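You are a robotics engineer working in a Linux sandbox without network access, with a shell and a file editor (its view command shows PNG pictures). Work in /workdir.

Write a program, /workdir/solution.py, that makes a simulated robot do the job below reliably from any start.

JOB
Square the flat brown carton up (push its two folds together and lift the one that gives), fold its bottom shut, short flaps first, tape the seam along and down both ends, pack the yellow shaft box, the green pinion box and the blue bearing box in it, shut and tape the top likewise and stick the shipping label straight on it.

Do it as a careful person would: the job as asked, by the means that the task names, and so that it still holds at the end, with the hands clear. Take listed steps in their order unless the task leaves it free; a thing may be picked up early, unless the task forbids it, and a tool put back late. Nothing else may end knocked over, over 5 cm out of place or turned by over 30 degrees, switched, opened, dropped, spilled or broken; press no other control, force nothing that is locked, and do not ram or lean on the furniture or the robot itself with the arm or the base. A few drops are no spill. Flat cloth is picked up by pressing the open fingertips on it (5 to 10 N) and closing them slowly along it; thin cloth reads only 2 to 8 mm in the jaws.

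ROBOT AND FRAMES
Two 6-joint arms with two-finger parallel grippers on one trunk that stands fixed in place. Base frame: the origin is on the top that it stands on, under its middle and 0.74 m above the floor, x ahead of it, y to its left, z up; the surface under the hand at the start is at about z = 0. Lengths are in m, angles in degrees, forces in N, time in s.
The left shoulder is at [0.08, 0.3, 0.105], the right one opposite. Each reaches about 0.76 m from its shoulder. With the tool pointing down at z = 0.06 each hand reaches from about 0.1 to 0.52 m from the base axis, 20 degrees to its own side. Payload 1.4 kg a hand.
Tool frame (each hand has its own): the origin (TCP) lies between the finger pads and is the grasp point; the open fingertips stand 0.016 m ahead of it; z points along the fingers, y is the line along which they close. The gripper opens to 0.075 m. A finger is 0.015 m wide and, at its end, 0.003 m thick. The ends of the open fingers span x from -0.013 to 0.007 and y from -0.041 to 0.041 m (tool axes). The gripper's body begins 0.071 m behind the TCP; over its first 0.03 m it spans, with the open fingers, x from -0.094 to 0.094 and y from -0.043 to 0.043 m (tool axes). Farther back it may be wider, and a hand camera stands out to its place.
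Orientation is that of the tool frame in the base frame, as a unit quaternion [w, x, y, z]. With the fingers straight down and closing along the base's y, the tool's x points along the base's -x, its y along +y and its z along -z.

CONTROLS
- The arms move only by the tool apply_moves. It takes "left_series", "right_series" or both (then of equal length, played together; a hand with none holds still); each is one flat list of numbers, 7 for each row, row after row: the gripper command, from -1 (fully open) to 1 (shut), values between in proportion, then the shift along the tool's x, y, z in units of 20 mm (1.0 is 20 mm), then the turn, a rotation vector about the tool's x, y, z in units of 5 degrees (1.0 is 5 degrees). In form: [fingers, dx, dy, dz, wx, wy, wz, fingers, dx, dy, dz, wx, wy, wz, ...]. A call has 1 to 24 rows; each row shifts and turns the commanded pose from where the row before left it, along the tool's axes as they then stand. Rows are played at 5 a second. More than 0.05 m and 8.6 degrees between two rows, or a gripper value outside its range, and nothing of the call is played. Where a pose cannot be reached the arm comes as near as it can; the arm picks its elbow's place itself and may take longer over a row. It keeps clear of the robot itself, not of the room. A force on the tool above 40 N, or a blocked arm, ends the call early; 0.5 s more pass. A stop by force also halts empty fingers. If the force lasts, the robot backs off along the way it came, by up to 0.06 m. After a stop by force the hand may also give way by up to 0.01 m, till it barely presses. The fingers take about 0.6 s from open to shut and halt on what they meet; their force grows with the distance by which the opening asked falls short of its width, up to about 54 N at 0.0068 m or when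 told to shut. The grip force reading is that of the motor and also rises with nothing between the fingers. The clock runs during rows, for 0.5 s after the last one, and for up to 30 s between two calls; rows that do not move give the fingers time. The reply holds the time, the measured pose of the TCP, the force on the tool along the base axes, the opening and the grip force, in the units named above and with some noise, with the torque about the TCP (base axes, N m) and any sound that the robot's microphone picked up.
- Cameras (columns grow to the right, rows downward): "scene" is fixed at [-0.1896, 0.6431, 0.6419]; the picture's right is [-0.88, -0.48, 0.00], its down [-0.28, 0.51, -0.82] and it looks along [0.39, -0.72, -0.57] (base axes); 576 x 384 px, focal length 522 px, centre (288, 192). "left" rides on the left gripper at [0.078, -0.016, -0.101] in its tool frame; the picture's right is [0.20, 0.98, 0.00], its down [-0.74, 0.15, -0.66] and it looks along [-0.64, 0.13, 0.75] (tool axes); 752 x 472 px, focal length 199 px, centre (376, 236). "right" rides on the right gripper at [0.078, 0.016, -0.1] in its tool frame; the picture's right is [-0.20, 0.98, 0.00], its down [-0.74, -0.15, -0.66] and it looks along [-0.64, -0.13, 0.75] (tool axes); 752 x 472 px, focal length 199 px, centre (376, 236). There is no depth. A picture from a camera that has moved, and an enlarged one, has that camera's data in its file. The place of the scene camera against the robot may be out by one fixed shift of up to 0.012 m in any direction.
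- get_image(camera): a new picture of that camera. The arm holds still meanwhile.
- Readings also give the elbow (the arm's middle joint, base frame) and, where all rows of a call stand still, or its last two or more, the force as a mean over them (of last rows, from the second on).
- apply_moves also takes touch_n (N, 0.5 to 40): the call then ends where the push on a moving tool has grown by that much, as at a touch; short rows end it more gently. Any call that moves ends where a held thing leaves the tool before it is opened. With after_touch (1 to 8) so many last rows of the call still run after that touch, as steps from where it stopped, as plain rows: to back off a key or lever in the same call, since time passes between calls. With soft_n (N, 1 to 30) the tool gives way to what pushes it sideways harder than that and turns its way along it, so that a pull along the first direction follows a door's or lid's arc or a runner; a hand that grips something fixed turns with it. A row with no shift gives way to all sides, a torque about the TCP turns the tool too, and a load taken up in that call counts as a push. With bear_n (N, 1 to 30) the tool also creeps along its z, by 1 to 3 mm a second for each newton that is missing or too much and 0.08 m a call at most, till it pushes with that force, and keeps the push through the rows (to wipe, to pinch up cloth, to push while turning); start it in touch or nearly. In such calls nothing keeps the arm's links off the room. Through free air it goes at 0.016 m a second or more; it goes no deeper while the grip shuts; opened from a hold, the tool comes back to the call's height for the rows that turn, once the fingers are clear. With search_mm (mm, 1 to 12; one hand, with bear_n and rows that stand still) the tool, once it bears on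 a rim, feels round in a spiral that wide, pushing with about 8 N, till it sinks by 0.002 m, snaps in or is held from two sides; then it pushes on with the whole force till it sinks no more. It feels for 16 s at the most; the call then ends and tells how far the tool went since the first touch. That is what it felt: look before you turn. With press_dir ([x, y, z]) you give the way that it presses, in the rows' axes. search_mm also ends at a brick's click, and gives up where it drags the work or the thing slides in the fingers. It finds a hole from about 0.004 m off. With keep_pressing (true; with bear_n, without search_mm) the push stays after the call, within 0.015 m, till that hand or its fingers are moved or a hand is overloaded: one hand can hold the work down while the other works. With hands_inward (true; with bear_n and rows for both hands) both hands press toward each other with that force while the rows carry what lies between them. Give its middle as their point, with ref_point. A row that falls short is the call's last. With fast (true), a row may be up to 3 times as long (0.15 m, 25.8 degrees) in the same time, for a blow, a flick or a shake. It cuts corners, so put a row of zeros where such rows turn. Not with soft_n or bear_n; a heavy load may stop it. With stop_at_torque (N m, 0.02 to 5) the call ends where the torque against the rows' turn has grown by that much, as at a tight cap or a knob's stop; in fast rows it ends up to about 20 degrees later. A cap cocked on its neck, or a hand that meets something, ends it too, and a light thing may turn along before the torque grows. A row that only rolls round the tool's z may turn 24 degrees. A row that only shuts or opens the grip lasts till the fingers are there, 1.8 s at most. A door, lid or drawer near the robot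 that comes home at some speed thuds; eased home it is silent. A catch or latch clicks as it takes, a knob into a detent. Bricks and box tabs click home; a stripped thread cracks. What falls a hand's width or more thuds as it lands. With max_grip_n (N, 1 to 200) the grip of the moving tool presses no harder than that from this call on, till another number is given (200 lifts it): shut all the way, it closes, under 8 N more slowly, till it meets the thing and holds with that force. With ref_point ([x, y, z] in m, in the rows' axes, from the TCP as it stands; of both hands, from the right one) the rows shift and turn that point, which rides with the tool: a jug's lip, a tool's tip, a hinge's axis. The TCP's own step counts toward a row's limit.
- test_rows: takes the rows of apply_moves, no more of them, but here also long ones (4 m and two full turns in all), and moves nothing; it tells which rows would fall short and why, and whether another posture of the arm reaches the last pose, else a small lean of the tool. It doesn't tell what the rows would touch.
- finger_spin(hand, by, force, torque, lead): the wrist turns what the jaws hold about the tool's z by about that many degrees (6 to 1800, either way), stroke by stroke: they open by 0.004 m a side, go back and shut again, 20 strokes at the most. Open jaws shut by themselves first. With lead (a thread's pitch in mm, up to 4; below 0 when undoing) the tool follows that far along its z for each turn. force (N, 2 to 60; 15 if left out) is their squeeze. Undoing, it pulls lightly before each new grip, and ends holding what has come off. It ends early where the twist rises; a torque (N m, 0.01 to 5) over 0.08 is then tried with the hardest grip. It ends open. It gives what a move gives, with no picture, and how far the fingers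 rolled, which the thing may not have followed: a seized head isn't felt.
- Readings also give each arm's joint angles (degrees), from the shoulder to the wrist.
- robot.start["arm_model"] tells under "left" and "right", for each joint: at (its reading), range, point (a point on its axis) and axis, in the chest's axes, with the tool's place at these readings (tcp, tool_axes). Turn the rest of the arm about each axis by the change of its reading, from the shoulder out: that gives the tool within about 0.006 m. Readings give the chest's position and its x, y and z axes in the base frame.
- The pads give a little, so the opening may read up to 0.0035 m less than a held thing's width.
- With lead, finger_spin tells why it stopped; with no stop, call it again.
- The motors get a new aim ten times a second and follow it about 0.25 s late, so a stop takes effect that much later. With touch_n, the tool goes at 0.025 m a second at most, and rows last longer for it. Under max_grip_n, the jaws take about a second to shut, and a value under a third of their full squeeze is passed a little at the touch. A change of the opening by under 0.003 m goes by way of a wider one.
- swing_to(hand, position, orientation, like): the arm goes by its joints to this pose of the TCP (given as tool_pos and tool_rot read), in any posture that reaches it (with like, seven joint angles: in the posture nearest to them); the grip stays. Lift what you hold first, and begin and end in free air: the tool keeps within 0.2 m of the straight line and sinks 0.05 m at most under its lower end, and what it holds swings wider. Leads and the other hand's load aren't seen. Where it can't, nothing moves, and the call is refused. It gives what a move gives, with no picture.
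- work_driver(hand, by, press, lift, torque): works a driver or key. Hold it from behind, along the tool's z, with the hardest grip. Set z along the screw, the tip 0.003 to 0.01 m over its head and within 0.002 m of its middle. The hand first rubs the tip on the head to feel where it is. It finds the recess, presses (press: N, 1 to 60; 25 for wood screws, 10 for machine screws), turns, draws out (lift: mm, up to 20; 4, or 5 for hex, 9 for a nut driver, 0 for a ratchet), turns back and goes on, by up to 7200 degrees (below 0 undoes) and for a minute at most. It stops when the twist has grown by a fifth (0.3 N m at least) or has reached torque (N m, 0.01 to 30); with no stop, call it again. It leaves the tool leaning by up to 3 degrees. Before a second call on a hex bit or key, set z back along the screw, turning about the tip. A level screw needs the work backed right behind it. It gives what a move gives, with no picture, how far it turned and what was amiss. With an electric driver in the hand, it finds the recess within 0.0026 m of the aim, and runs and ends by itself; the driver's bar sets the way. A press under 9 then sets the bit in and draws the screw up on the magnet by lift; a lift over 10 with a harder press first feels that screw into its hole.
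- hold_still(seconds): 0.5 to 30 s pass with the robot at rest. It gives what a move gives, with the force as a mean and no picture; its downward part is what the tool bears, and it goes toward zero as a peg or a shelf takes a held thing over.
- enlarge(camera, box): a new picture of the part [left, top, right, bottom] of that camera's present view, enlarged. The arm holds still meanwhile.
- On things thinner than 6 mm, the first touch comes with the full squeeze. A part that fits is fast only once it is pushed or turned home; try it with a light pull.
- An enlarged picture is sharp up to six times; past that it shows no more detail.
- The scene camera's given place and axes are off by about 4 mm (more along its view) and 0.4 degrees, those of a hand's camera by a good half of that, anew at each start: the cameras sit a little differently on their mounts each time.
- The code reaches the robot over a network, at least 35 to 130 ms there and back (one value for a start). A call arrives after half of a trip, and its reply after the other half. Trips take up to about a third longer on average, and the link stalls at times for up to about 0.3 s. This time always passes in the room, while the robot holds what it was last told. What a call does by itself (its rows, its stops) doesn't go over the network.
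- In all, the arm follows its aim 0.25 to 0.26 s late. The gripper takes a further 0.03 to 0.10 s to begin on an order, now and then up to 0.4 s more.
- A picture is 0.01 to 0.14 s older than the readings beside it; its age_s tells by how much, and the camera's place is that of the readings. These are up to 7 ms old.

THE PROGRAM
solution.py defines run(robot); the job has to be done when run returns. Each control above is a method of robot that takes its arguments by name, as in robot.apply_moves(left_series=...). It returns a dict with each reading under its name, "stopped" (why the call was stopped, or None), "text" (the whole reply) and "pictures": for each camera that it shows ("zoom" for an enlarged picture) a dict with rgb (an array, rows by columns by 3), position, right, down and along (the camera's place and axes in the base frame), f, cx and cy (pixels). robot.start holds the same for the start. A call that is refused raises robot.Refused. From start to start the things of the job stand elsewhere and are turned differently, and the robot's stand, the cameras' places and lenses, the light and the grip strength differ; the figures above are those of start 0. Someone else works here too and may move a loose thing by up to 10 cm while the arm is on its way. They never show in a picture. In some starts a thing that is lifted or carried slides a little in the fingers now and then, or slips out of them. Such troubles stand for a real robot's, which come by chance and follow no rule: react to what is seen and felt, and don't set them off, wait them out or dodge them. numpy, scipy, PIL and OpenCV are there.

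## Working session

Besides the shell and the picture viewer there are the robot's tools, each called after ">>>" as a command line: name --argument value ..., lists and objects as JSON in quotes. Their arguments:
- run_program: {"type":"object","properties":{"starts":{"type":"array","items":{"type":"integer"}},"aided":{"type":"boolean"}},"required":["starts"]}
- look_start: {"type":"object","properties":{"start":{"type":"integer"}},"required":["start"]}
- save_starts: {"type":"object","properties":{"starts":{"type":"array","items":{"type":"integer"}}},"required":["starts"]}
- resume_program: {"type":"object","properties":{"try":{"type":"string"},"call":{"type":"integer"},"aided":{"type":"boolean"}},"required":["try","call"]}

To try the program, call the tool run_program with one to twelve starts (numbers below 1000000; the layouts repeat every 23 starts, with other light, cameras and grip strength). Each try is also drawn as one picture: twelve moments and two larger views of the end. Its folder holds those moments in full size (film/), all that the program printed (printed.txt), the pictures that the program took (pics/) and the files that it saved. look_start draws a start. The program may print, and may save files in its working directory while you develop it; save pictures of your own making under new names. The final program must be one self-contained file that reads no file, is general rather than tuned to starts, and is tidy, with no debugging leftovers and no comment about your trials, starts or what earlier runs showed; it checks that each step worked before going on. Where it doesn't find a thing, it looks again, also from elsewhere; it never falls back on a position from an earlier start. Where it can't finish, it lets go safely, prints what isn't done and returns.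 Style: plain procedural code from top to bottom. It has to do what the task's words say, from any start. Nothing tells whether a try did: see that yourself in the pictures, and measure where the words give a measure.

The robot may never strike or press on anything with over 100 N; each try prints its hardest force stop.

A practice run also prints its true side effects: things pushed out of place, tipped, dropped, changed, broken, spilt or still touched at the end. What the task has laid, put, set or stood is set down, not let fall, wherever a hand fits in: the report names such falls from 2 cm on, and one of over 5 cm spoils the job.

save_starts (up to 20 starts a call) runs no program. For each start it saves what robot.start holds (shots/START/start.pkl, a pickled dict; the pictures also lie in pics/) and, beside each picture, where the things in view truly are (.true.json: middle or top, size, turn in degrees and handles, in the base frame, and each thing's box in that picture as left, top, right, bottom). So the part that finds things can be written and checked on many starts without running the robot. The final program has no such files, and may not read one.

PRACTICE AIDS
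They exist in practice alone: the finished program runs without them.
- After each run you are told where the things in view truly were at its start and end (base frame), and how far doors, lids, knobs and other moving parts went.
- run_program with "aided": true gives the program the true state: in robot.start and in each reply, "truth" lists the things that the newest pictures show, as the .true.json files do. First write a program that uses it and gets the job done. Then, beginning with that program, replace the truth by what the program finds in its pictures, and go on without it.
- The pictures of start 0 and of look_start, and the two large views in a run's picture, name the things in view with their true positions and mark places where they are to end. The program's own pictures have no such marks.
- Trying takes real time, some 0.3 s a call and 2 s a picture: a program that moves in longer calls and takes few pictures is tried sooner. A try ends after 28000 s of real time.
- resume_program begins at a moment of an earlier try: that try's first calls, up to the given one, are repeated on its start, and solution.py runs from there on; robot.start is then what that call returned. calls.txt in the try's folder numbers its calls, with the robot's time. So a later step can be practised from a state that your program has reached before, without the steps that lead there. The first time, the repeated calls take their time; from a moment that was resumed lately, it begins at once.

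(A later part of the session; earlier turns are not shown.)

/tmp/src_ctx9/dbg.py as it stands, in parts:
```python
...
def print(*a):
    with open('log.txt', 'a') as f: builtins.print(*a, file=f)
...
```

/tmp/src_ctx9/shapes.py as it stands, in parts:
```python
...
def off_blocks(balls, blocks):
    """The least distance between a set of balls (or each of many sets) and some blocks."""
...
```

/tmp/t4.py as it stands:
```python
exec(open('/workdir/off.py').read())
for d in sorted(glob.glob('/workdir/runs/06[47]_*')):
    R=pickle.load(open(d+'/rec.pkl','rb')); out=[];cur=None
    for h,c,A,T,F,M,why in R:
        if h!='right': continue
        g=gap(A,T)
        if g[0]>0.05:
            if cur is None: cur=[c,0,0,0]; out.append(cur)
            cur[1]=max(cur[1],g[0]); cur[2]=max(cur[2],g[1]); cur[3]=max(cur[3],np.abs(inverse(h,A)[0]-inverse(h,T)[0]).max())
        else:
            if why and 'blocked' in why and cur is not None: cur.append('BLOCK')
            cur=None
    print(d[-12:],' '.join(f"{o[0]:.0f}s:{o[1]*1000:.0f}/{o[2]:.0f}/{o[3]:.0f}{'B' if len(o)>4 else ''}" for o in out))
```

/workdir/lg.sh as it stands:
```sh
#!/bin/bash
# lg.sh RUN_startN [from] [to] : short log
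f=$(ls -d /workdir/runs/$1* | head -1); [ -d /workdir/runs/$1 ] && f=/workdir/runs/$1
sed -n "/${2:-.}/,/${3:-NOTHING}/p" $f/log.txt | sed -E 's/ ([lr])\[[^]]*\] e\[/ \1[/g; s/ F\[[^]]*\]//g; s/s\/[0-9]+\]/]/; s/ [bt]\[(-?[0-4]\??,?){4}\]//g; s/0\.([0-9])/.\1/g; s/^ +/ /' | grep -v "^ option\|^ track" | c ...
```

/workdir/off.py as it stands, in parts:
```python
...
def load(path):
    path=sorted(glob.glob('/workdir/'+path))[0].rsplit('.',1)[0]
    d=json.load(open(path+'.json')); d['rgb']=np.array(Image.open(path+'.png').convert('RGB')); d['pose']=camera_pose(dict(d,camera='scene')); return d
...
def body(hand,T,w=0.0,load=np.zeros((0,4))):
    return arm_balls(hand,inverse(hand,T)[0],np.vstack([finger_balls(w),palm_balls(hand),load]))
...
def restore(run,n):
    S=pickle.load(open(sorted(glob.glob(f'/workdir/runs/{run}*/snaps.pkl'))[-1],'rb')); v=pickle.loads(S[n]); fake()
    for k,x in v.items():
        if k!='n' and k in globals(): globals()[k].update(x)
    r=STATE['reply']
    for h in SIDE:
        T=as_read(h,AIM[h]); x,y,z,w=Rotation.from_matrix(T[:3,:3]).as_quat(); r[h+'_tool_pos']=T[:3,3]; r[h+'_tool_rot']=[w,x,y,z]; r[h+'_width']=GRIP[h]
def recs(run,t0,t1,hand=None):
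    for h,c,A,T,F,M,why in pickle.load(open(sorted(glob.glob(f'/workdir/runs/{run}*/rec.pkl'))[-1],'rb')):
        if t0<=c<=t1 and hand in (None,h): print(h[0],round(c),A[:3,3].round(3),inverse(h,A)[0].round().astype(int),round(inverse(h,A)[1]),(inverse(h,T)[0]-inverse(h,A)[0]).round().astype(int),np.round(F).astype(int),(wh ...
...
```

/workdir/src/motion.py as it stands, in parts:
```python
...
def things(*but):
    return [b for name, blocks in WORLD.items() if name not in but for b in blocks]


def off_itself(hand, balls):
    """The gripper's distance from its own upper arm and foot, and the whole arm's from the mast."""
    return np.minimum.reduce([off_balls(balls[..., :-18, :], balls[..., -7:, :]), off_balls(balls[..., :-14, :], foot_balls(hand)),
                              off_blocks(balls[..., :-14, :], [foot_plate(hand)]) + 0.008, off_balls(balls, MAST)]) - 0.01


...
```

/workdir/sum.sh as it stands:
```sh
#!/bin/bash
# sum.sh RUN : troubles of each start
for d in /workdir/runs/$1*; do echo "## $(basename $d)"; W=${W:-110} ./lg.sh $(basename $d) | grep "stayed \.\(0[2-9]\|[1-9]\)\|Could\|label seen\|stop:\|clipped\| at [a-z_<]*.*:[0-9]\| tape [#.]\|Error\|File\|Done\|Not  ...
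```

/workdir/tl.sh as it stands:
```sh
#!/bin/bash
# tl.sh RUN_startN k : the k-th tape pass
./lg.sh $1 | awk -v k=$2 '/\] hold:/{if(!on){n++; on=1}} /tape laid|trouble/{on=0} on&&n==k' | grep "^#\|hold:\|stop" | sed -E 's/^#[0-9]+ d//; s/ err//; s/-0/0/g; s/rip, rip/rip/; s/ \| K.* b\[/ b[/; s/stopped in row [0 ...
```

>>> run_program --starts '[16,18,19,20,21,22]' --aided true

```text
start 16: the program ran to its end; ended at 1052 s after 634 calls; force stops 0; side effects: none; picture: runs/068_start16/film.png
truly, at the start (base frame, m): yellow shaft box middle [0.186, -0.221, 0.017], turned -93.0 degrees; flat brown carton inside top [0.23, 0.155, 0.089], turned 90.0 degrees; blue bearing box middle [0.257, -0.051, 0.01], turned 169.0 degrees; shipping label middle [0.042, 0.55, 0.075], turned 90.0 degrees; flat brown carton back bottom flap middle [0.279, 0.325, 0.012], turned to 0.0 degrees (shut 90.0, open 0.0); flat brown carton front bottom flap middle [0.279, 0.155, 0.002], turned to 0.0 degrees (shut 90.0, open 0.0); flat brown carton back wall middle [0.185, 0.325, 0.012], turned to 178.0 degrees (shut 90.0, open 0.0); flat brown carton left bottom flap middle [0.275, 0.12, 0.009], turned to 0.0 degrees (shut 90.0, open 0.0); flat brown carton left wall middle [0.185, 0.12, 0.009], turned to 2.0 degrees (shut 90.0, open 0.0); flat brown carton back top flap middle [0.091, 0.325, 0.012], turned to 0.0 degrees (shut 90.0, open 0.0); flat brown carton front top flap middle [0.091, 0.155, 0.002], turned to 0.0 degrees (shut 90.0, open 0.0); red tape gun middle [0.23, 0.636, 0.029], turned -82.0 degrees; flat brown carton left top flap middle [0.095, 0.12, 0.009], turned to 0.0 degrees (shut 90.0, open 0.0)
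truly, at the end (base frame, m): flat brown carton middle [0.28, -0.074, 0.052], turned -156.0 degrees; shipping label middle [0.256, -0.041, 0.106], turned -64.0 degrees; flat brown carton front top flap middle [0.262, -0.035, 0.103], turned to 90.2 degrees (shut 90.0, open 0.0); flat brown carton left top flap middle [0.316, 0.038, 0.099], turned to 89.9 degrees (shut 90.0, open 0.0); flat brown carton back top flap middle [0.227, 0.045, 0.103], turned to 90.0 degrees (shut 90.0, open 0.0); flat brown carton right top flap middle [0.173, -0.027, 0.099], turned to 89.9 degrees (shut 90.0, open 0.0); flat brown carton left wall middle [0.355, 0.056, 0.052], turned to 90.1 degrees (shut 90.0, open 0.0); flat brown carton back wall middle [0.209, 0.084, 0.052], turned to 89.9 degrees (shut 90.0, open 0.0); flat brown carton right wall middle [0.133, -0.045, 0.052], turned to 90.1 degrees (shut 90.0, open 0.0)
truly, parts that move: flat brown carton back bottom flap turns from 90 (shut) to 0 (open) degrees: 0 at the start, -3.9 to 90.3 on the way, 90 at the end; flat brown carton front bottom flap turns from 90 (shut) to 0 (open) degrees: 0 at the start, -1.5 to 90.3 on the way, 90 at the end; flat brown carton back wall turns from 90 (shut) to 0 (open) degrees: 178 at the start, 45 to 178 on the way, 89.9 at the end; flat brown carton left bottom flap turns from 90 (shut) to 0 (open) degrees: 0 at the start, 0 to 143.5 on the way, 89.7 at the end; flat brown carton left wall turns from 90 (shut) to 0 (open) degrees: 2 at the start, 2 to 135 on the way, 90.1 at the end; flat brown carton back top flap turns from 90 (shut) to 0 (open) degrees: 0 at the start, -0.9 to 90.3 on the way, 90 at the end; flat brown carton front top flap turns from 90 (shut) to 0 (open) degrees: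 0 at the start, 0 to 90.3 on the way, 90.2 at the end; flat brown carton left top flap turns from 90 (shut) to 0 (open) degrees: 0 at the start, 0 to 126.2 on the way, 89.9 at the end

start 18: the program ran to its end; ended at 1358 s after 831 calls; force stops 2, the hardest at 41 N; side effects: spares carton left top is still touched; spares carton front top is still touched; picture: runs/068_start18/film.png
truly, at the start (base frame, m): yellow shaft box middle [0.118, -0.111, 0.017], turned -150.0 degrees; flat brown carton inside top [0.28, 0.205, 0.089], turned 90.0 degrees; green pinion box middle [0.227, 0.028, 0.015], turned 129.0 degrees; blue bearing box middle [0.348, -0.197, 0.01], turned -6.0 degrees; shipping label middle [0.092, 0.6, 0.075], turned 90.0 degrees; flat brown carton back bottom flap middle [0.329, 0.375, 0.012], turned to 0.0 degrees (shut 90.0, open 0.0); flat brown carton front bottom flap middle [0.329, 0.205, 0.002], turned to 0.0 degrees (shut 90.0, open 0.0); flat brown carton left bottom flap middle [0.325, 0.17, 0.009], turned to 0.0 degrees (shut 90.0, open 0.0); flat brown carton back wall middle [0.235, 0.375, 0.012], turned to 178.0 degrees (shut 90.0, open 0.0); flat brown carton left wall middle [0.235, 0.17, 0.009], turned to 2.0 degrees (shut 90.0, open 0.0); flat brown carton back top flap middle [0.141, 0.375, 0.012], turned to 0.0 degrees (shut 90.0, open 0.0); flat brown carton front top flap middle [0.141, 0.205, 0.002], turned to 0.0 degrees (shut 90.0, open 0.0); flat brown carton left top flap middle [0.145, 0.17, 0.009], turned to 0.0 degrees (shut 90.0, open 0.0); red tape gun middle [0.28, 0.686, 0.029], turned -82.0 degrees
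truly, at the end (base frame, m): flat brown carton middle [0.288, -0.077, 0.052], turned -155.0 degrees; yellow shaft box middle [0.266, 0.06, 0.024], turned -151.0 degrees; flat brown carton inside top [0.251, 0.002, 0.008], turned -155.0 degrees; green pinion box middle [0.343, 0.011, 0.022], turned 116.0 degrees; blue bearing box middle [0.28, -0.019, 0.016], turned -63.0 degrees; shipping label middle [0.092, 0.6, 0.075], turned 90.0 degrees; flat brown carton left top flap middle [0.328, 0.038, 0.08], turned to 116.1 degrees (shut 90.0, open 0.0); flat brown carton right top flap middle [0.182, -0.032, 0.098], turned to 91.3 degrees (shut 90.0, open 0.0); flat brown carton front top flap middle [0.27, -0.038, 0.106], turned to 86.3 degrees (shut 90.0, open 0.0); flat brown carton left wall middle [0.363, 0.054, 0.052], turned to 91.1 degrees (shut 90.0, open 0.0); flat brown carton back wall middle [0.218, 0.082, 0.052], turned to 88.9 degrees (shut 90.0, open 0.0); flat brown carton left bottom flap middle [0.324, 0.037, 0.005], turned to 89.7 degrees (shut 90.0, open 0.0); flat brown carton right wall middle [0.142, -0.049, 0.052], turned to 91.1 degrees (shut 90.0, open 0.0); flat brown carton back top flap middle [0.218, 0.081, 0.146], turned to 1.4 degrees (shut 90.0, open 0.0); flat brown carton back bottom flap middle [0.236, 0.043, 0.002], turned to 90.0 degrees (shut 90.0, open 0.0); flat brown carton right bottom flap middle [0.182, -0.032, 0.005], turned to 89.7 degrees (shut 90.0, open 0.0)
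truly, parts that move: flat brown carton back bottom flap turns from 90 (shut) to 0 (open) degrees: 0 at the start, -3.5 to 90.3 on the way, 90 at the end; flat brown carton front bottom flap turns from 90 (shut) to 0 (open) degrees: 0 at the start, -1.5 to 90.3 on the way, 90 at the end; flat brown carton left bottom flap turns from 90 (shut) to 0 (open) degrees: 0 at the start, 0 to 153.4 on the way, 89.7 at the end; flat brown carton back wall turns from 90 (shut) to 0 (open) degrees: 178 at the start, 45 to 178 on the way, 88.9 at the end; flat brown carton left wall turns from 90 (shut) to 0 (open) degrees: 2 at the start, 2 to 135 on the way, 91.1 at the end; flat brown carton back top flap turns from 90 (shut) to 0 (open) degrees: 0 at the start, -4.4 to 13.9 on the way, 1.4 at the end; flat brown carton front top flap turns from 90 (shut) to 0 (open) degrees: 0 at the start, -0.4 to 90.9 on the way, 86.3 at the end; flat brown carton left top flap turns from 90 (shut) to 0 (open) degrees: 0 at the start, -1.1 to 125.3 on the way, 116.1 at the end

start 19: the program ran to its end; ended at 872 s after 531 calls; force stops 0; side effects: none; picture: runs/068_start19/film.png
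truly, at the start (base frame, m): yellow shaft box middle [0.195, -0.24, 0.017], turned -66.0 degrees; flat brown carton inside top [0.28, 0.105, 0.089], turned 90.0 degrees; green pinion box middle [0.312, -0.3, 0.015], turned 25.0 degrees; shipping label middle [0.092, 0.5, 0.075], turned 90.0 degrees; flat brown carton back bottom flap middle [0.329, 0.275, 0.012], turned to 0.0 degrees (shut 90.0, open 0.0); flat brown carton back wall middle [0.235, 0.275, 0.012], turned to 178.0 degrees (shut 90.0, open 0.0); flat brown carton front bottom flap middle [0.329, 0.105, 0.002], turned to 0.0 degrees (shut 90.0, open 0.0); flat brown carton left bottom flap middle [0.325, 0.07, 0.009], turned to 0.0 degrees (shut 90.0, open 0.0); flat brown carton back top flap middle [0.141, 0.275, 0.012], turned to 0.0 degrees (shut 90.0, open 0.0); flat brown carton left wall middle [0.235, 0.07, 0.009], turned to 2.0 degrees (shut 90.0, open 0.0); red tape gun middle [0.28, 0.586, 0.029], turned -82.0 degrees; flat brown carton left top flap middle [0.145, 0.07, 0.009], turned to 0.0 degrees (shut 90.0, open 0.0); label feeder middle [0.059, 0.5, 0.038], turned 90.0 degrees
truly, at the end (base frame, m): flat brown carton middle [0.282, -0.08, 0.052], turned -156.0 degrees; shipping label middle [0.262, -0.043, 0.105], turned -64.0 degrees; flat brown carton front top flap middle [0.265, -0.04, 0.103], turned to 90.3 degrees (shut 90.0, open 0.0); flat brown carton left top flap middle [0.317, 0.029, 0.099], turned to 90.0 degrees (shut 90.0, open 0.0); flat brown carton back top flap middle [0.225, 0.037, 0.103], turned to 90.0 degrees (shut 90.0, open 0.0); flat brown carton left wall middle [0.356, 0.048, 0.052], turned to 88.1 degrees (shut 90.0, open 0.0); flat brown carton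 right top flap middle [0.172, -0.032, 0.098], turned to 91.7 degrees (shut 90.0, open 0.0); flat brown carton back wall middle [0.207, 0.077, 0.052], turned to 91.9 degrees (shut 90.0, open 0.0); flat brown carton back bottom flap middle [0.225, 0.037, 0.002], turned to 90.0 degrees (shut 90.0, open 0.0); flat brown carton right wall middle [0.133, -0.051, 0.052], turned to 88.1 degrees (shut 90.0, open 0.0)
truly, parts that move: flat brown carton back bottom flap turns from 90 (shut) to 0 (open) degrees: 0 at the start, -1.4 to 90.3 on the way, 90 at the end; flat brown carton back wall turns from 90 (shut) to 0 (open) degrees: 178 at the start, 45 to 178 on the way, 91.9 at the end; flat brown carton front bottom flap turns from 90 (shut) to 0 (open) degrees: 0 at the start, -1.5 to 90.3 on the way, 90 at the end; flat brown carton left bottom flap turns from 90 (shut) to 0 (open) degrees: 0 at the start, 0 to 147.7 on the way, 89.8 at the end; flat brown carton back top flap turns from 90 (shut) to 0 (open) degrees: 0 at the start, -1.5 to 90.3 on the way, 90 at the end; flat brown carton left wall turns from 90 (shut) to 0 (open) degrees: 2 at the start, 2 to 135 on the way, 88.1 at the end; flat brown carton left top flap turns from 90 (shut) to 0 (open) degrees: 0 at the start, 0 to 127.6 on the way, 90 at the end; flat brown carton right bottom flap turns from 90 (shut) to 0 (open) degrees: -0 at the start, -0 to 146.5 on the way, 89.8 at the end

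start 20: the program ran to its end; ended at 789 s after 474 calls; force stops 0; side effects: none; picture: runs/068_start20/film.png
truly, at the start (base frame, m): yellow shaft box middle [0.224, -0.195, 0.017], turned -66.0 degrees; flat brown carton inside top [0.23, 0.155, 0.089], turned 90.0 degrees; green pinion box middle [0.148, -0.038, 0.015], turned 133.0 degrees; blue bearing box middle [0.319, -0.009, 0.01], turned -179.0 degrees; shipping label middle [0.042, 0.55, 0.075], turned 90.0 degrees; flat brown carton back bottom flap middle [0.279, 0.325, 0.012], turned to 0.0 degrees (shut 90.0, open 0.0); flat brown carton front bottom flap middle [0.279, 0.155, 0.002], turned to 0.0 degrees (shut 90.0, open 0.0); flat brown carton back wall middle [0.185, 0.325, 0.012], turned to 178.0 degrees (shut 90.0, open 0.0); flat brown carton left bottom flap middle [0.275, 0.12, 0.009], turned to 0.0 degrees (shut 90.0, open 0.0); flat brown carton left wall middle [0.185, 0.12, 0.009], turned to 2.0 degrees (shut 90.0, open 0.0); flat brown carton back top flap middle [0.091, 0.325, 0.012], turned to 0.0 degrees (shut 90.0, open 0.0); flat brown carton front top flap middle [0.091, 0.155, 0.002], turned to 0.0 degrees (shut 90.0, open 0.0); flat brown carton left top flap middle [0.095, 0.12, 0.009], turned to 0.0 degrees (shut 90.0, open 0.0); red tape gun middle [0.23, 0.636, 0.029], turned -82.0 degrees
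truly, at the end (base frame, m): flat brown carton middle [0.282, -0.083, 0.052], turned -155.0 degrees; shipping label middle [0.25, -0.044, 0.105], turned -64.0 degrees; flat brown carton front top flap middle [0.264, -0.044, 0.103], turned to 90.1 degrees (shut 90.0, open 0.0); flat brown carton left top flap middle [0.315, 0.026, 0.099], turned to 89.8 degrees (shut 90.0, open 0.0); flat brown carton back top flap middle [0.222, 0.033, 0.103], turned to 90.0 degrees (shut 90.0, open 0.0); flat brown carton right top flap middle [0.171, -0.037, 0.099], turned to 89.8 degrees (shut 90.0, open 0.0); flat brown carton left wall middle [0.354, 0.046, 0.052], turned to 88.1 degrees (shut 90.0, open 0.0); flat brown carton back wall middle [0.204, 0.073, 0.052], turned to 91.9 degrees (shut 90.0, open 0.0); flat brown carton right wall middle [0.132, -0.056, 0.052], turned to 88.1 degrees (shut 90.0, open 0.0); flat brown carton back bottom flap middle [0.222, 0.033, 0.002], turned to 90.0 degrees (shut 90.0, open 0.0)
truly, parts that move: flat brown carton back bottom flap turns from 90 (shut) to 0 (open) degrees: 0 at the start, -5.5 to 90.3 on the way, 90 at the end; flat brown carton front bottom flap turns from 90 (shut) to 0 (open) degrees: 0 at the start, 0 to 90.3 on the way, 90 at the end; flat brown carton back wall turns from 90 (shut) to 0 (open) degrees: 178 at the start, 45 to 178 on the way, 91.9 at the end; flat brown carton left bottom flap turns from 90 (shut) to 0 (open) degrees: 0 at the start, 0 to 148 on the way, 89.7 at the end; flat brown carton left wall turns from 90 (shut) to 0 (open) degrees: 2 at the start, 2 to 135 on the way, 88.1 at the end; flat brown carton back top flap turns from 90 (shut) to 0 (open) degrees: 0 at the start, -1.2 to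 90.3 on the way, 90 at the end; flat brown carton front top flap turns from 90 (shut) to 0 (open) degrees: 0 at the start, 0 to 90.2 on the way, 90.1 at the end; flat brown carton left top flap turns from 90 (shut) to 0 (open) degrees: 0 at the start, 0 to 126.7 on the way, 89.8 at the end

start 21: the program ran to its end; ended at 816 s after 483 calls; force stops 0; side effects: none; picture: runs/068_start21/film.png
truly, at the start (base frame, m): flat brown carton middle [0.185, 0.155, 0.002], turned 90.0 degrees; yellow shaft box middle [0.137, -0.092, 0.017], turned -89.0 degrees; flat brown carton inside top [0.23, 0.155, 0.089], turned 90.0 degrees; blue bearing box middle [0.325, -0.089, 0.01], turned 13.0 degrees; shipping label middle [0.042, 0.55, 0.075], turned 90.0 degrees; flat brown carton back bottom flap middle [0.279, 0.325, 0.012], turned to 0.0 degrees (shut 90.0, open 0.0); flat brown carton front bottom flap middle [0.279, 0.155, 0.002], turned to 0.0 degrees (shut 90.0, open 0.0); flat brown carton back wall middle [0.185, 0.325, 0.012], turned to 178.0 degrees (shut 90.0, open 0.0); flat brown carton left bottom flap middle [0.275, 0.12, 0.009], turned to 0.0 degrees (shut 90.0, open 0.0); flat brown carton left wall middle [0.185, 0.12, 0.009], turned to 2.0 degrees (shut 90.0, open 0.0); flat brown carton back top flap middle [0.091, 0.325, 0.012], turned to 0.0 degrees (shut 90.0, open 0.0); flat brown carton front top flap middle [0.091, 0.155, 0.002], turned to 0.0 degrees (shut 90.0, open 0.0); red tape gun middle [0.23, 0.636, 0.029], turned -82.0 degrees; flat brown carton left top flap middle [0.095, 0.12, 0.009], turned to 0.0 degrees (shut 90.0, open 0.0)
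truly, at the end (base frame, m): flat brown carton middle [0.28, -0.079, 0.052], turned -155.0 degrees; shipping label middle [0.251, -0.043, 0.105], turned -64.0 degrees; flat brown carton front top flap middle [0.262, -0.04, 0.103], turned to 90.1 degrees (shut 90.0, open 0.0); flat brown carton left top flap middle [0.313, 0.03, 0.099], turned to 89.8 degrees (shut 90.0, open 0.0); flat brown carton back top flap middle [0.22, 0.037, 0.103], turned to 90.0 degrees (shut 90.0, open 0.0); flat brown carton left wall middle [0.352, 0.049, 0.052], turned to 87.7 degrees (shut 90.0, open 0.0); flat brown carton right top flap middle [0.169, -0.033, 0.099], turned to 89.8 degrees (shut 90.0, open 0.0); flat brown carton back wall middle [0.202, 0.076, 0.052], turned to 92.3 degrees (shut 90.0, open 0.0); flat brown carton right wall middle [0.13, -0.052, 0.052], turned to 87.7 degrees (shut 90.0, open 0.0)
truly, parts that move: flat brown carton back bottom flap turns from 90 (shut) to 0 (open) degrees: 0 at the start, -3.3 to 90.3 on the way, 90 at the end; flat brown carton front bottom flap turns from 90 (shut) to 0 (open) degrees: 0 at the start, 0 to 90.3 on the way, 90 at the end; flat brown carton back wall turns from 90 (shut) to 0 (open) degrees: 178 at the start, 45 to 178 on the way, 92.3 at the end; flat brown carton left bottom flap turns from 90 (shut) to 0 (open) degrees: 0 at the start, 0 to 148 on the way, 89.8 at the end; flat brown carton left wall turns from 90 (shut) to 0 (open) degrees: 2 at the start, 2 to 135 on the way, 87.7 at the end; flat brown carton back top flap turns from 90 (shut) to 0 (open) degrees: 0 at the start, -1.5 to 90.3 on the way, 90 at the end; flat brown carton front top flap turns from 90 (shut) to 0 (open) degrees: 0 at the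 start, -0.2 to 90.3 on the way, 90.1 at the end; flat brown carton left top flap turns from 90 (shut) to 0 (open) degrees: 0 at the start, 0 to 125 on the way, 89.8 at the end

start 22: the program ran to its end; ended at 805 s after 493 calls; force stops 0; side effects: none; picture: runs/068_start22/film.png
truly, at the start (base frame, m): flat brown carton middle [0.185, 0.155, 0.002], turned 90.0 degrees; yellow shaft box middle [0.18, -0.186, 0.017], turned -87.0 degrees; flat brown carton inside top [0.23, 0.155, 0.089], turned 90.0 degrees; green pinion box middle [0.203, -0.026, 0.015], turned -139.0 degrees; blue bearing box middle [0.321, -0.021, 0.01], turned -93.0 degrees; shipping label middle [0.042, 0.55, 0.075], turned 90.0 degrees; flat brown carton back bottom flap middle [0.279, 0.325, 0.012], turned to 0.0 degrees (shut 90.0, open 0.0); flat brown carton front bottom flap middle [0.279, 0.155, 0.002], turned to 0.0 degrees (shut 90.0, open 0.0); flat brown carton back wall middle [0.185, 0.325, 0.012], turned to 178.0 degrees (shut 90.0, open 0.0); flat brown carton left bottom flap middle [0.275, 0.12, 0.009], turned to 0.0 degrees (shut 90.0, open 0.0); flat brown carton left wall middle [0.185, 0.12, 0.009], turned to 2.0 degrees (shut 90.0, open 0.0); flat brown carton back top flap middle [0.091, 0.325, 0.012], turned to 0.0 degrees (shut 90.0, open 0.0); flat brown carton front top flap middle [0.091, 0.155, 0.002], turned to 0.0 degrees (shut 90.0, open 0.0); flat brown carton left top flap middle [0.095, 0.12, 0.009], turned to 0.0 degrees (shut 90.0, open 0.0); red tape gun middle [0.23, 0.636, 0.029], turned -82.0 degrees
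truly, at the end (base frame, m): flat brown carton middle [0.286, -0.074, 0.052], turned -156.0 degrees; shipping label middle [0.252, -0.033, 0.105], turned -65.0 degrees; flat brown carton front top flap middle [0.268, -0.035, 0.103], turned to 90.2 degrees (shut 90.0, open 0.0); flat brown carton left top flap middle [0.321, 0.036, 0.099], turned to 89.9 degrees (shut 90.0, open 0.0); flat brown carton back top flap middle [0.229, 0.044, 0.103], turned to 90.0 degrees (shut 90.0, open 0.0); flat brown carton right top flap middle [0.176, -0.027, 0.099], turned to 89.9 degrees (shut 90.0, open 0.0); flat brown carton left wall middle [0.36, 0.055, 0.052], turned to 88.9 degrees (shut 90.0, open 0.0); flat brown carton right wall middle [0.137, -0.045, 0.052], turned to 88.9 degrees (shut 90.0, open 0.0); flat brown carton back wall middle [0.212, 0.083, 0.052], turned to 91.1 degrees (shut 90.0, open 0.0); flat brown carton back bottom flap middle [0.229, 0.044, 0.002], turned to 90.0 degrees (shut 90.0, open 0.0)
truly, parts that move: flat brown carton back bottom flap turns from 90 (shut) to 0 (open) degrees: 0 at the start, -4.2 to 90.3 on the way, 90 at the end; flat brown carton front bottom flap turns from 90 (shut) to 0 (open) degrees: 0 at the start, -0.8 to 90.3 on the way, 90 at the end; flat brown carton back wall turns from 90 (shut) to 0 (open) degrees: 178 at the start, 45 to 178 on the way, 91.1 at the end; flat brown carton left bottom flap turns from 90 (shut) to 0 (open) degrees: 0 at the start, 0 to 147.4 on the way, 89.7 at the end; flat brown carton left wall turns from 90 (shut) to 0 (open) degrees: 2 at the start, 2 to 135 on the way, 88.9 at the end; flat brown carton back top flap turns from 90 (shut) to 0 (open) degrees: 0 at the start, -1.4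 to 90.3 on the way, 90 at the end; flat brown carton front top flap turns from 90 (shut) to 0 (open) degrees: 0 at the start, 0 to 90.3 on the way, 90.2 at the end; flat brown carton left top flap turns from 90 (shut) to 0 (open) degrees: 0 at the start, 0 to 124.6 on the way, 89.9 at the end
```

```bash
cd /workdir && ./sum.sh 068
```

```text
## 068_start16
stop: (right hand): the held thing left the tool;TEXT 203 the right forearm leant on something, up to 9 N;TEXT 210 the right forearm leant on something, up to 7 N;TEXT 214 the right forearm leant on something, up to 6 N;tape #+........;tape #+;tape #+......##;tape #+;label seen [102.  40.] [101.  80.] 1.5 7869;Done.;

## 068_start18
TEXT 188 the right forearm leant on something, up to 6 N;TEXT 195 the right forearm leant on something, up to 5 N;2  stop: (right hand): the arm was blocked (hand on something outside);Could not tape the bottom: the roller has run off the seam.;at tape_seam:1925 with_gun:1892 lay_tape:1870 roll:1834;3  stop: (right hand): the arm was blocked (hand on something outside);Could not tape the bottom: the roller has run off the seam.;at tape_seam:1925 with_gun:1892 lay_tape:1864 roll:1834;tape #+;Could not fold the top shut: the flaps do not stay down.;at fold_shut:1947;stop: (right hand): the force on the tool passed its limit at 41 N (the readings are from a;Could not fold the top shut: a hand met something at the flaps.;at fold_shut:1939 crease_short_flaps:1421 bend:1400;stop: (right hand): the force on the tool passed its limit at 41 N (the readings are from a;Could not fold the top shut: a hand met something at the flaps.;at fold_shut:1939 crease_short_flaps:1421 bend:1400;Not done: fold the top shut, tape the top, stick the label on;

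## 068_start19
tape #+;Could not tape the top: the roller has run off the seam.;at tape_seam:1925 with_gun:1892 lay_tape:1874 roll:1834;tape #+;label seen [108.  39.] [ 78. 102.] .0 8009;Done.;

## 068_start20
TEXT 203 the right forearm leant on something, up to 11 N;TEXT 210 the right forearm leant on something, up to 9 N;TEXT 214 the right forearm leant on something, up to 6 N;tape #+.#+;tape #+;label seen [105.  46.] [100.  76.] 2.7 7618;Done.;

## 068_start21
TEXT 198 the right forearm leant on something, up to 7 N;TEXT 206 the right forearm leant on something, up to 6 N;TEXT 210 the right forearm leant on something, up to 5 N;tape #+.#+;tape #+.#+.#+;label seen [98. 48.] [ 77. 100.] .0 7816;Done.;

## 068_start22
TEXT 191 the right forearm leant on something, up to 8 N;TEXT 199 the right forearm leant on something, up to 6 N;TEXT 202 the right forearm leant on something, up to 5 N;tape #+.#+;TEXT 523 right hand out of reach, approached as far as the arm can: row 2 (row 2: the arm would meet the robo;stop: out of reach, approached as far as the arm can: row 2 (row 2: the arm would meet the robot's body; shor;tape #+.#+;label seen [94. 49.] [100.  77.] .0 7736;Done.;
```

```bash
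cd /workdir && W=140 ./lg.sh 068_start20 "set the small" "square the carton up" | grep -B2 -A1 TEXT | cut -c1-120; cat > /tmp/t5.py <<'E'
exec(open('/workdir/off.py').read())
recs('068_start20',185,216,'right')
restore('068_start20',150)
for h,c,A,T,F,M,why in pickle.load(open(f'/workdir/runs/068_start20/rec.pkl','rb')):
    if h=='right' and 185<c<216:
        B=body(h,T,0.0); d=off_blocks(B[:,None],things('carton')); k=d.argmin(); print(round(c),d[k].round(3),k-len(B),B[k].round(3),off_itself(h,B).round(3))
E
python3 /tmp/t5.py; for k in 1 2; do ./tl.sh 068_start18 $k | cut -c1-700; done; python3 - <<'E'
import re
s=open('/tmp/t4.py').read().replace("06[47]_*","068_*"); exec(s)
E
```

```text
[198] up: l[23 78 7] 22d | K[.257 .089 .081] yaw85 up-y~21 c2
[200] up: l[5 18 2] 5d | K[.248 .039 .088] yaw87 up-y~0 c79
 TEXT 203 the right forearm leant on something, up to 11 N
 TEXT 210 the right forearm leant on something, up to 9 N
[210] 136: l[-6 52 7] 10d r[6 -12 5] 2d | K[.242 -.001 .082] yaw90 up-y~6 c135 b[0?,0,1,-6]
 TEXT 214 the right forearm leant on something, up to 6 N
 carton .95 c92 err [1 1 0] [0 0 0] c.1
r 201 [ 0.24  -0.101  0.01 ] [ 23  -3 147  13  34 -37] 28 [-1 -2 -1  5 -1  1] [-2 -6  8] 
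r 216 [ 0.238 -0.141  0.06 ] [ 13 -13 141  36  37 -26] 34 [0 0 0 1 0 0] [-3  0 -2] 
201 0.074 -27 [ 0.303 -0.196  0.057  0.016] 0.072
216 0.074 -27 [ 0.302 -0.229  0.103  0.016] 0.07
[358] hold: r[42 52 83] 21d b[90,81,90,90];[-1 5 -4] a77[-6 8 -8] K[-10 -4] -6 ;[-4 1 -2] a76[-8 8 -10] K[-10 -4] -6 ;[-1 1 -3] a77[-10 8 -10] K[-10 -4] -6 rip;[-1 2 -3] a78[-9 7 -10] K[-10 -4] -6 ;[-2 0 -1] a78[-9 7 -10] K[-10 -4] -6 rip;[-1 4 -11] a78[-9 8 -10] K[-10 -4] -6 rip; stop: (right hand): the arm was blocked (hand on something outside);[ 2 23 -43] a80[-7 8 -11] K[-3 1] -6 snap; stop: (right hand): the arm was blocked (hand on something outside);[-3 17 -42] a79[-7 9 -10] K[-4 -6] -11 rip, snap;
[459] hold: r[0 0 0] 0d b[88,63,90,53]; stop: (right hand): the arm was blocked (hand on something outside);[13 20 -37] a81[-5 2 -7] K[ 6 -11] -8 ; stop: (right hand): the arm was blocked (hand on something outside);[15 21 -40] a81[-5 3 -7] K[ 7 -14] -9 ;
/068_start16 373s:92/20/12 393s:63/14/10 407s:63/13/11 484s:92/20/12 505s:63/14/10 519s:63/13/11 802s:85/19/12 822s:50/11/8 911s:63/13/5 913s:69/16/8 930s:50/11/8
/068_start18 358s:101/22/14B 551s:98/21/12 572s:66/14/10 586s:65/14/11 847s:98/21/8 895s:97/23/10 976s:98/23/10 1064s:81/15/8 1168s:79/15/7 1252s:79/15/7
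/068_start19 352s:98/22/14 373s:66/15/10 387s:66/14/12 644s:87/20/11 665s:50/11/8 730s:90/20/12 750s:52/11/8
/068_start20 350s:99/22/14 372s:67/15/11 647s:88/20/11 667s:50/11/8
/068_start21 372s:94/20/12 393s:65/14/11 407s:64/14/12 668s:92/19/11
/068_start22 359s:95/20/12 379s:66/14/10 393s:65/14/11 660s:98/19/12 681s:53/11/8 698s:51/10/8
```

```bash
cd /workdir && W=170 ./lg.sh 068_start18 "pack the boxes" | sed 's/b\[[^]]*\]//; s/up+z~0//' | head -60
```

```text
== call 472: pack the boxes
 pair 2097 1214 cost 3.38 .37 room .048
[795] bent: l[-3 -16 21] 3d r[16 12 14] 5d | K[.253 -.001 .053] yaw-153  c91  t[153,0?,125,4]
[797] held: l[23 -25 35] 9d r[0 -2 0] 0d | K[.253 -0. .052] yaw-153  c91  t[90,0,125,4]
[806] bent: l[23 -25 35] 9d r[13 -1 18] 4d | K[.253 -0. .052] yaw-153  c91  t[90,45,125,4]
[810] free: l[1 -1 -3] 1d r[0 -2 4] 1d | K[.253 .001 .052] yaw-152  c91  t[90,22,82,-1]
 carton .93 c92 err [ 1 -3  1] [0 0 5] c1.2
 flap 1 28 [ 0.  -5.5  .5 -7.1 -8.9]
== call 489: flaps
 pair 1802 222 cost .78 .19 room .186
[826] squeeze: l[-19 5 -16] 5d r[14 -10 -3] 3d | K[.255 -.001 .052] yaw-150  c91  t[90,22,82,-1]
[827] half: l[-19 5 -14] 6d r[14 -8 -3] 3d | K[.252 -0. .052] yaw-152  c91  t[90,22,82,-1]
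[829] carried: l[-19 5 -12] 6d r[13 -9 -2] 4d | K[.249 .001 .052] yaw-156  c91  t[90,22,82,-1]
 carton .93 c92 err [ 1 -3  1] [0 0 4] c1.2
 flap 1 28 [ 0.  -5.7  .4 -6.9 -9.1]
[838] brought: | K[.249 .001 .052] yaw-156  c91  t[90,22,81,-1]
 pair 1068 998 cost .13 .18 room .032
[852] bent: l[0 -1 18] 2d r[33 6 29] 10d | K[.311 -.022 .052] yaw-135  c91  t[90,78,89,14]
[854] free: l[1 -2 -3] 1d r[1 -1 1] 1d | K[.315 -.03 .052] yaw-140  c91  t[90,42,85,3]
 carton .82 c87 err [-1  2  1] [ 0  0 -1] c-4.3
 carton .80 c87 err [-1  2  1] [ 0  0 -2] c-4.3
 flap 0 88 [ 0.  -3.7  1.7  2.1  0. ]
 flap 3 50 [ 0.   8.5  5.   0.  -.4]
== call 519: flaps
 pair 1721 312 cost .54 .39 room .185
[871] squeeze: l[-17 11 -24] 6d r[19 -17 -3] 5d | K[.312 -.031 .052] yaw-143  c91  t[90,42,85,3]
[873] half: l[-12 8 -20] 6d r[20 -15 -7] 6d | K[.282 -.019 .052] yaw-149  c91  t[90,42,85,3]
[875] carried: l[-9 8 -17] 5d r[17 -11 -6] 5d | K[.25 -.003 .052] yaw-155  c91  t[90,42,85,3]
 carton .92 c92 err [ 1 -5  1] [0 0 4] c.7
[884] brought: | K[.248 -.002 .052] yaw-155  c91  t[90,42,85,3]
 pair 2097 2244 cost 3.38 2.24 room .088
[899] bent: l[-7 -15 20] 3d r[45 45 77] 23d | K[.249 -.001 .052] yaw-156  c91  t[92,90,122,6]
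[901] held: l[19 -24 35] 8d r[2 -1 1] 1d | K[.248 -.001 .052] yaw-156  c91  t[90,53,123,6]
[909] bent: l[19 -24 35] 8d r[0 -2 5] 1d | K[.249 -.001 .052] yaw-156  c91  t[90,53,123,6]
[912] free: l[-1 -2 -2] 1d r[0 -1 3] 1d | K[.249 -0. .052] yaw-156  c91  t[90,52,86,0]
 carton .84 c92 err [-1 -1  1] [0 0 4] c.7
 carton .82 c92 err [-1  0  1] [0 0 4] c.7
 flap 1 28 [ 0.  -8.4 -1.4  9.4 1.6]
== call 554: flaps
 pair 858 983 cost .23 .14 room .037
[934] bent: l[4 -3 9] 2d r[4 3 22] 3d | K[.282 -.056 .052] yaw-149  c91  t[90,68,88,7]
[936] free: l[0 -1 -7] 1d r[1 -2 0] 1d | K[.283 -.056 .052] yaw-149  c91  t[90,52,86,3]
 carton .82 c87 err [-3  5  1] [0 0 1] c-4.3
 carton .80 c87 err [-4  6  1] [0 0 0] c-4.3
 flap 0 88 [ 0.  -3.7  1.2  1.7  0. ]
 flap 3 50 [ 0.  1.6  7.8  0.  -.9]
== call 571: flaps
 pair 1721 303 cost .52 .26 room .185
[954] squeeze: l[-15 12 -21] 6d r[12 -13 -3] 4d | K[.28 -.051 .052] yaw-150  c91  t[90,52,86,3]
[955] half: l[-10 9 -18] 5d r[16 -14 -3] 4d | K[.27 -.027 .052] yaw-153  c91  t[90,52,86,3]
[956] carried: l[-8 8 -15] 5d r[17 -13 -2] 5d | K[.257 -0. .052] yaw-155  c91  t[90,52,86,3]
 carton .90 c92 err [-1 -2  1] [0 0 4] c.7
 flap 0 50 [-0.  -3.5 -1.8 -0.   .4]
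 flap 1 50 [ -0.  -15.6  -9.2  -0.    .6]
[966] brought: | K[.256 -0. .052] yaw-155  c91  t[90,52,86,3]
 pair 2097 2244 cost 3.39 2.23 room .088
[980] bent: l[-6 -18 21] 4d r[47 45 77] 23d | K[.256 0. .052] yaw-155  c91  t[92,90,122,4]
[983] held: l[20 -25 36] 9d r[2 -1 0] 0d | K[.256 0. .052] yaw-155  c91  t[90,53,122,4]
[990] bent: l[20 -25 36] 9d r[2 -3 5] 1d | K[.256 0. .052] yaw-155  c91  t[90,54,122,4]
[994] free: l[0 -2 -4] 1d r[1 -2 2] 1d | K[.256 .002 .052] yaw-155  c91  t[90,53,86,-0]
```

```bash
cd /workdir && wc -l src/*.py && cat mk.sh
```

```text
    40 src/aid.py
    78 src/calibrate.py
   192 src/carton.py
   126 src/dbg.py
    28 src/dbgtail.py
   128 src/fit.py
   181 src/kin.py
    87 src/label.py
    70 src/main.py
   419 src/motion.py
    92 src/pictures.py
   241 src/see.py
   120 src/shapes.py
   277 src/steps.py
   219 src/tape.py
  2298 total
#!/bin/bash
# usage: mk.sh exp.py [run call] -> solution.py = lib + debug + experiment (+ state saved at that call)
cd /workdir
cat $(cat parts.txt) src/dbg.py "$1" src/dbgtail.py > solution.py
if [ -n "$2" ]; then python3 - "$2" "$3" >> solution.py <<'P'
import sys,glob,pickle,base64,zlib
s=pickle.load(open(sorted(glob.glob(f'runs/{sys.argv[1]}*/snaps.pkl'))[-1],'rb'))[int(sys.argv[2])]
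print('SAVED =',repr(base64.b64encode(zlib.compress(s)).decode()))
P
fi
python3 -c "import ast;ast.parse(open('/workdir/solution.py').read())"
date +%T
```

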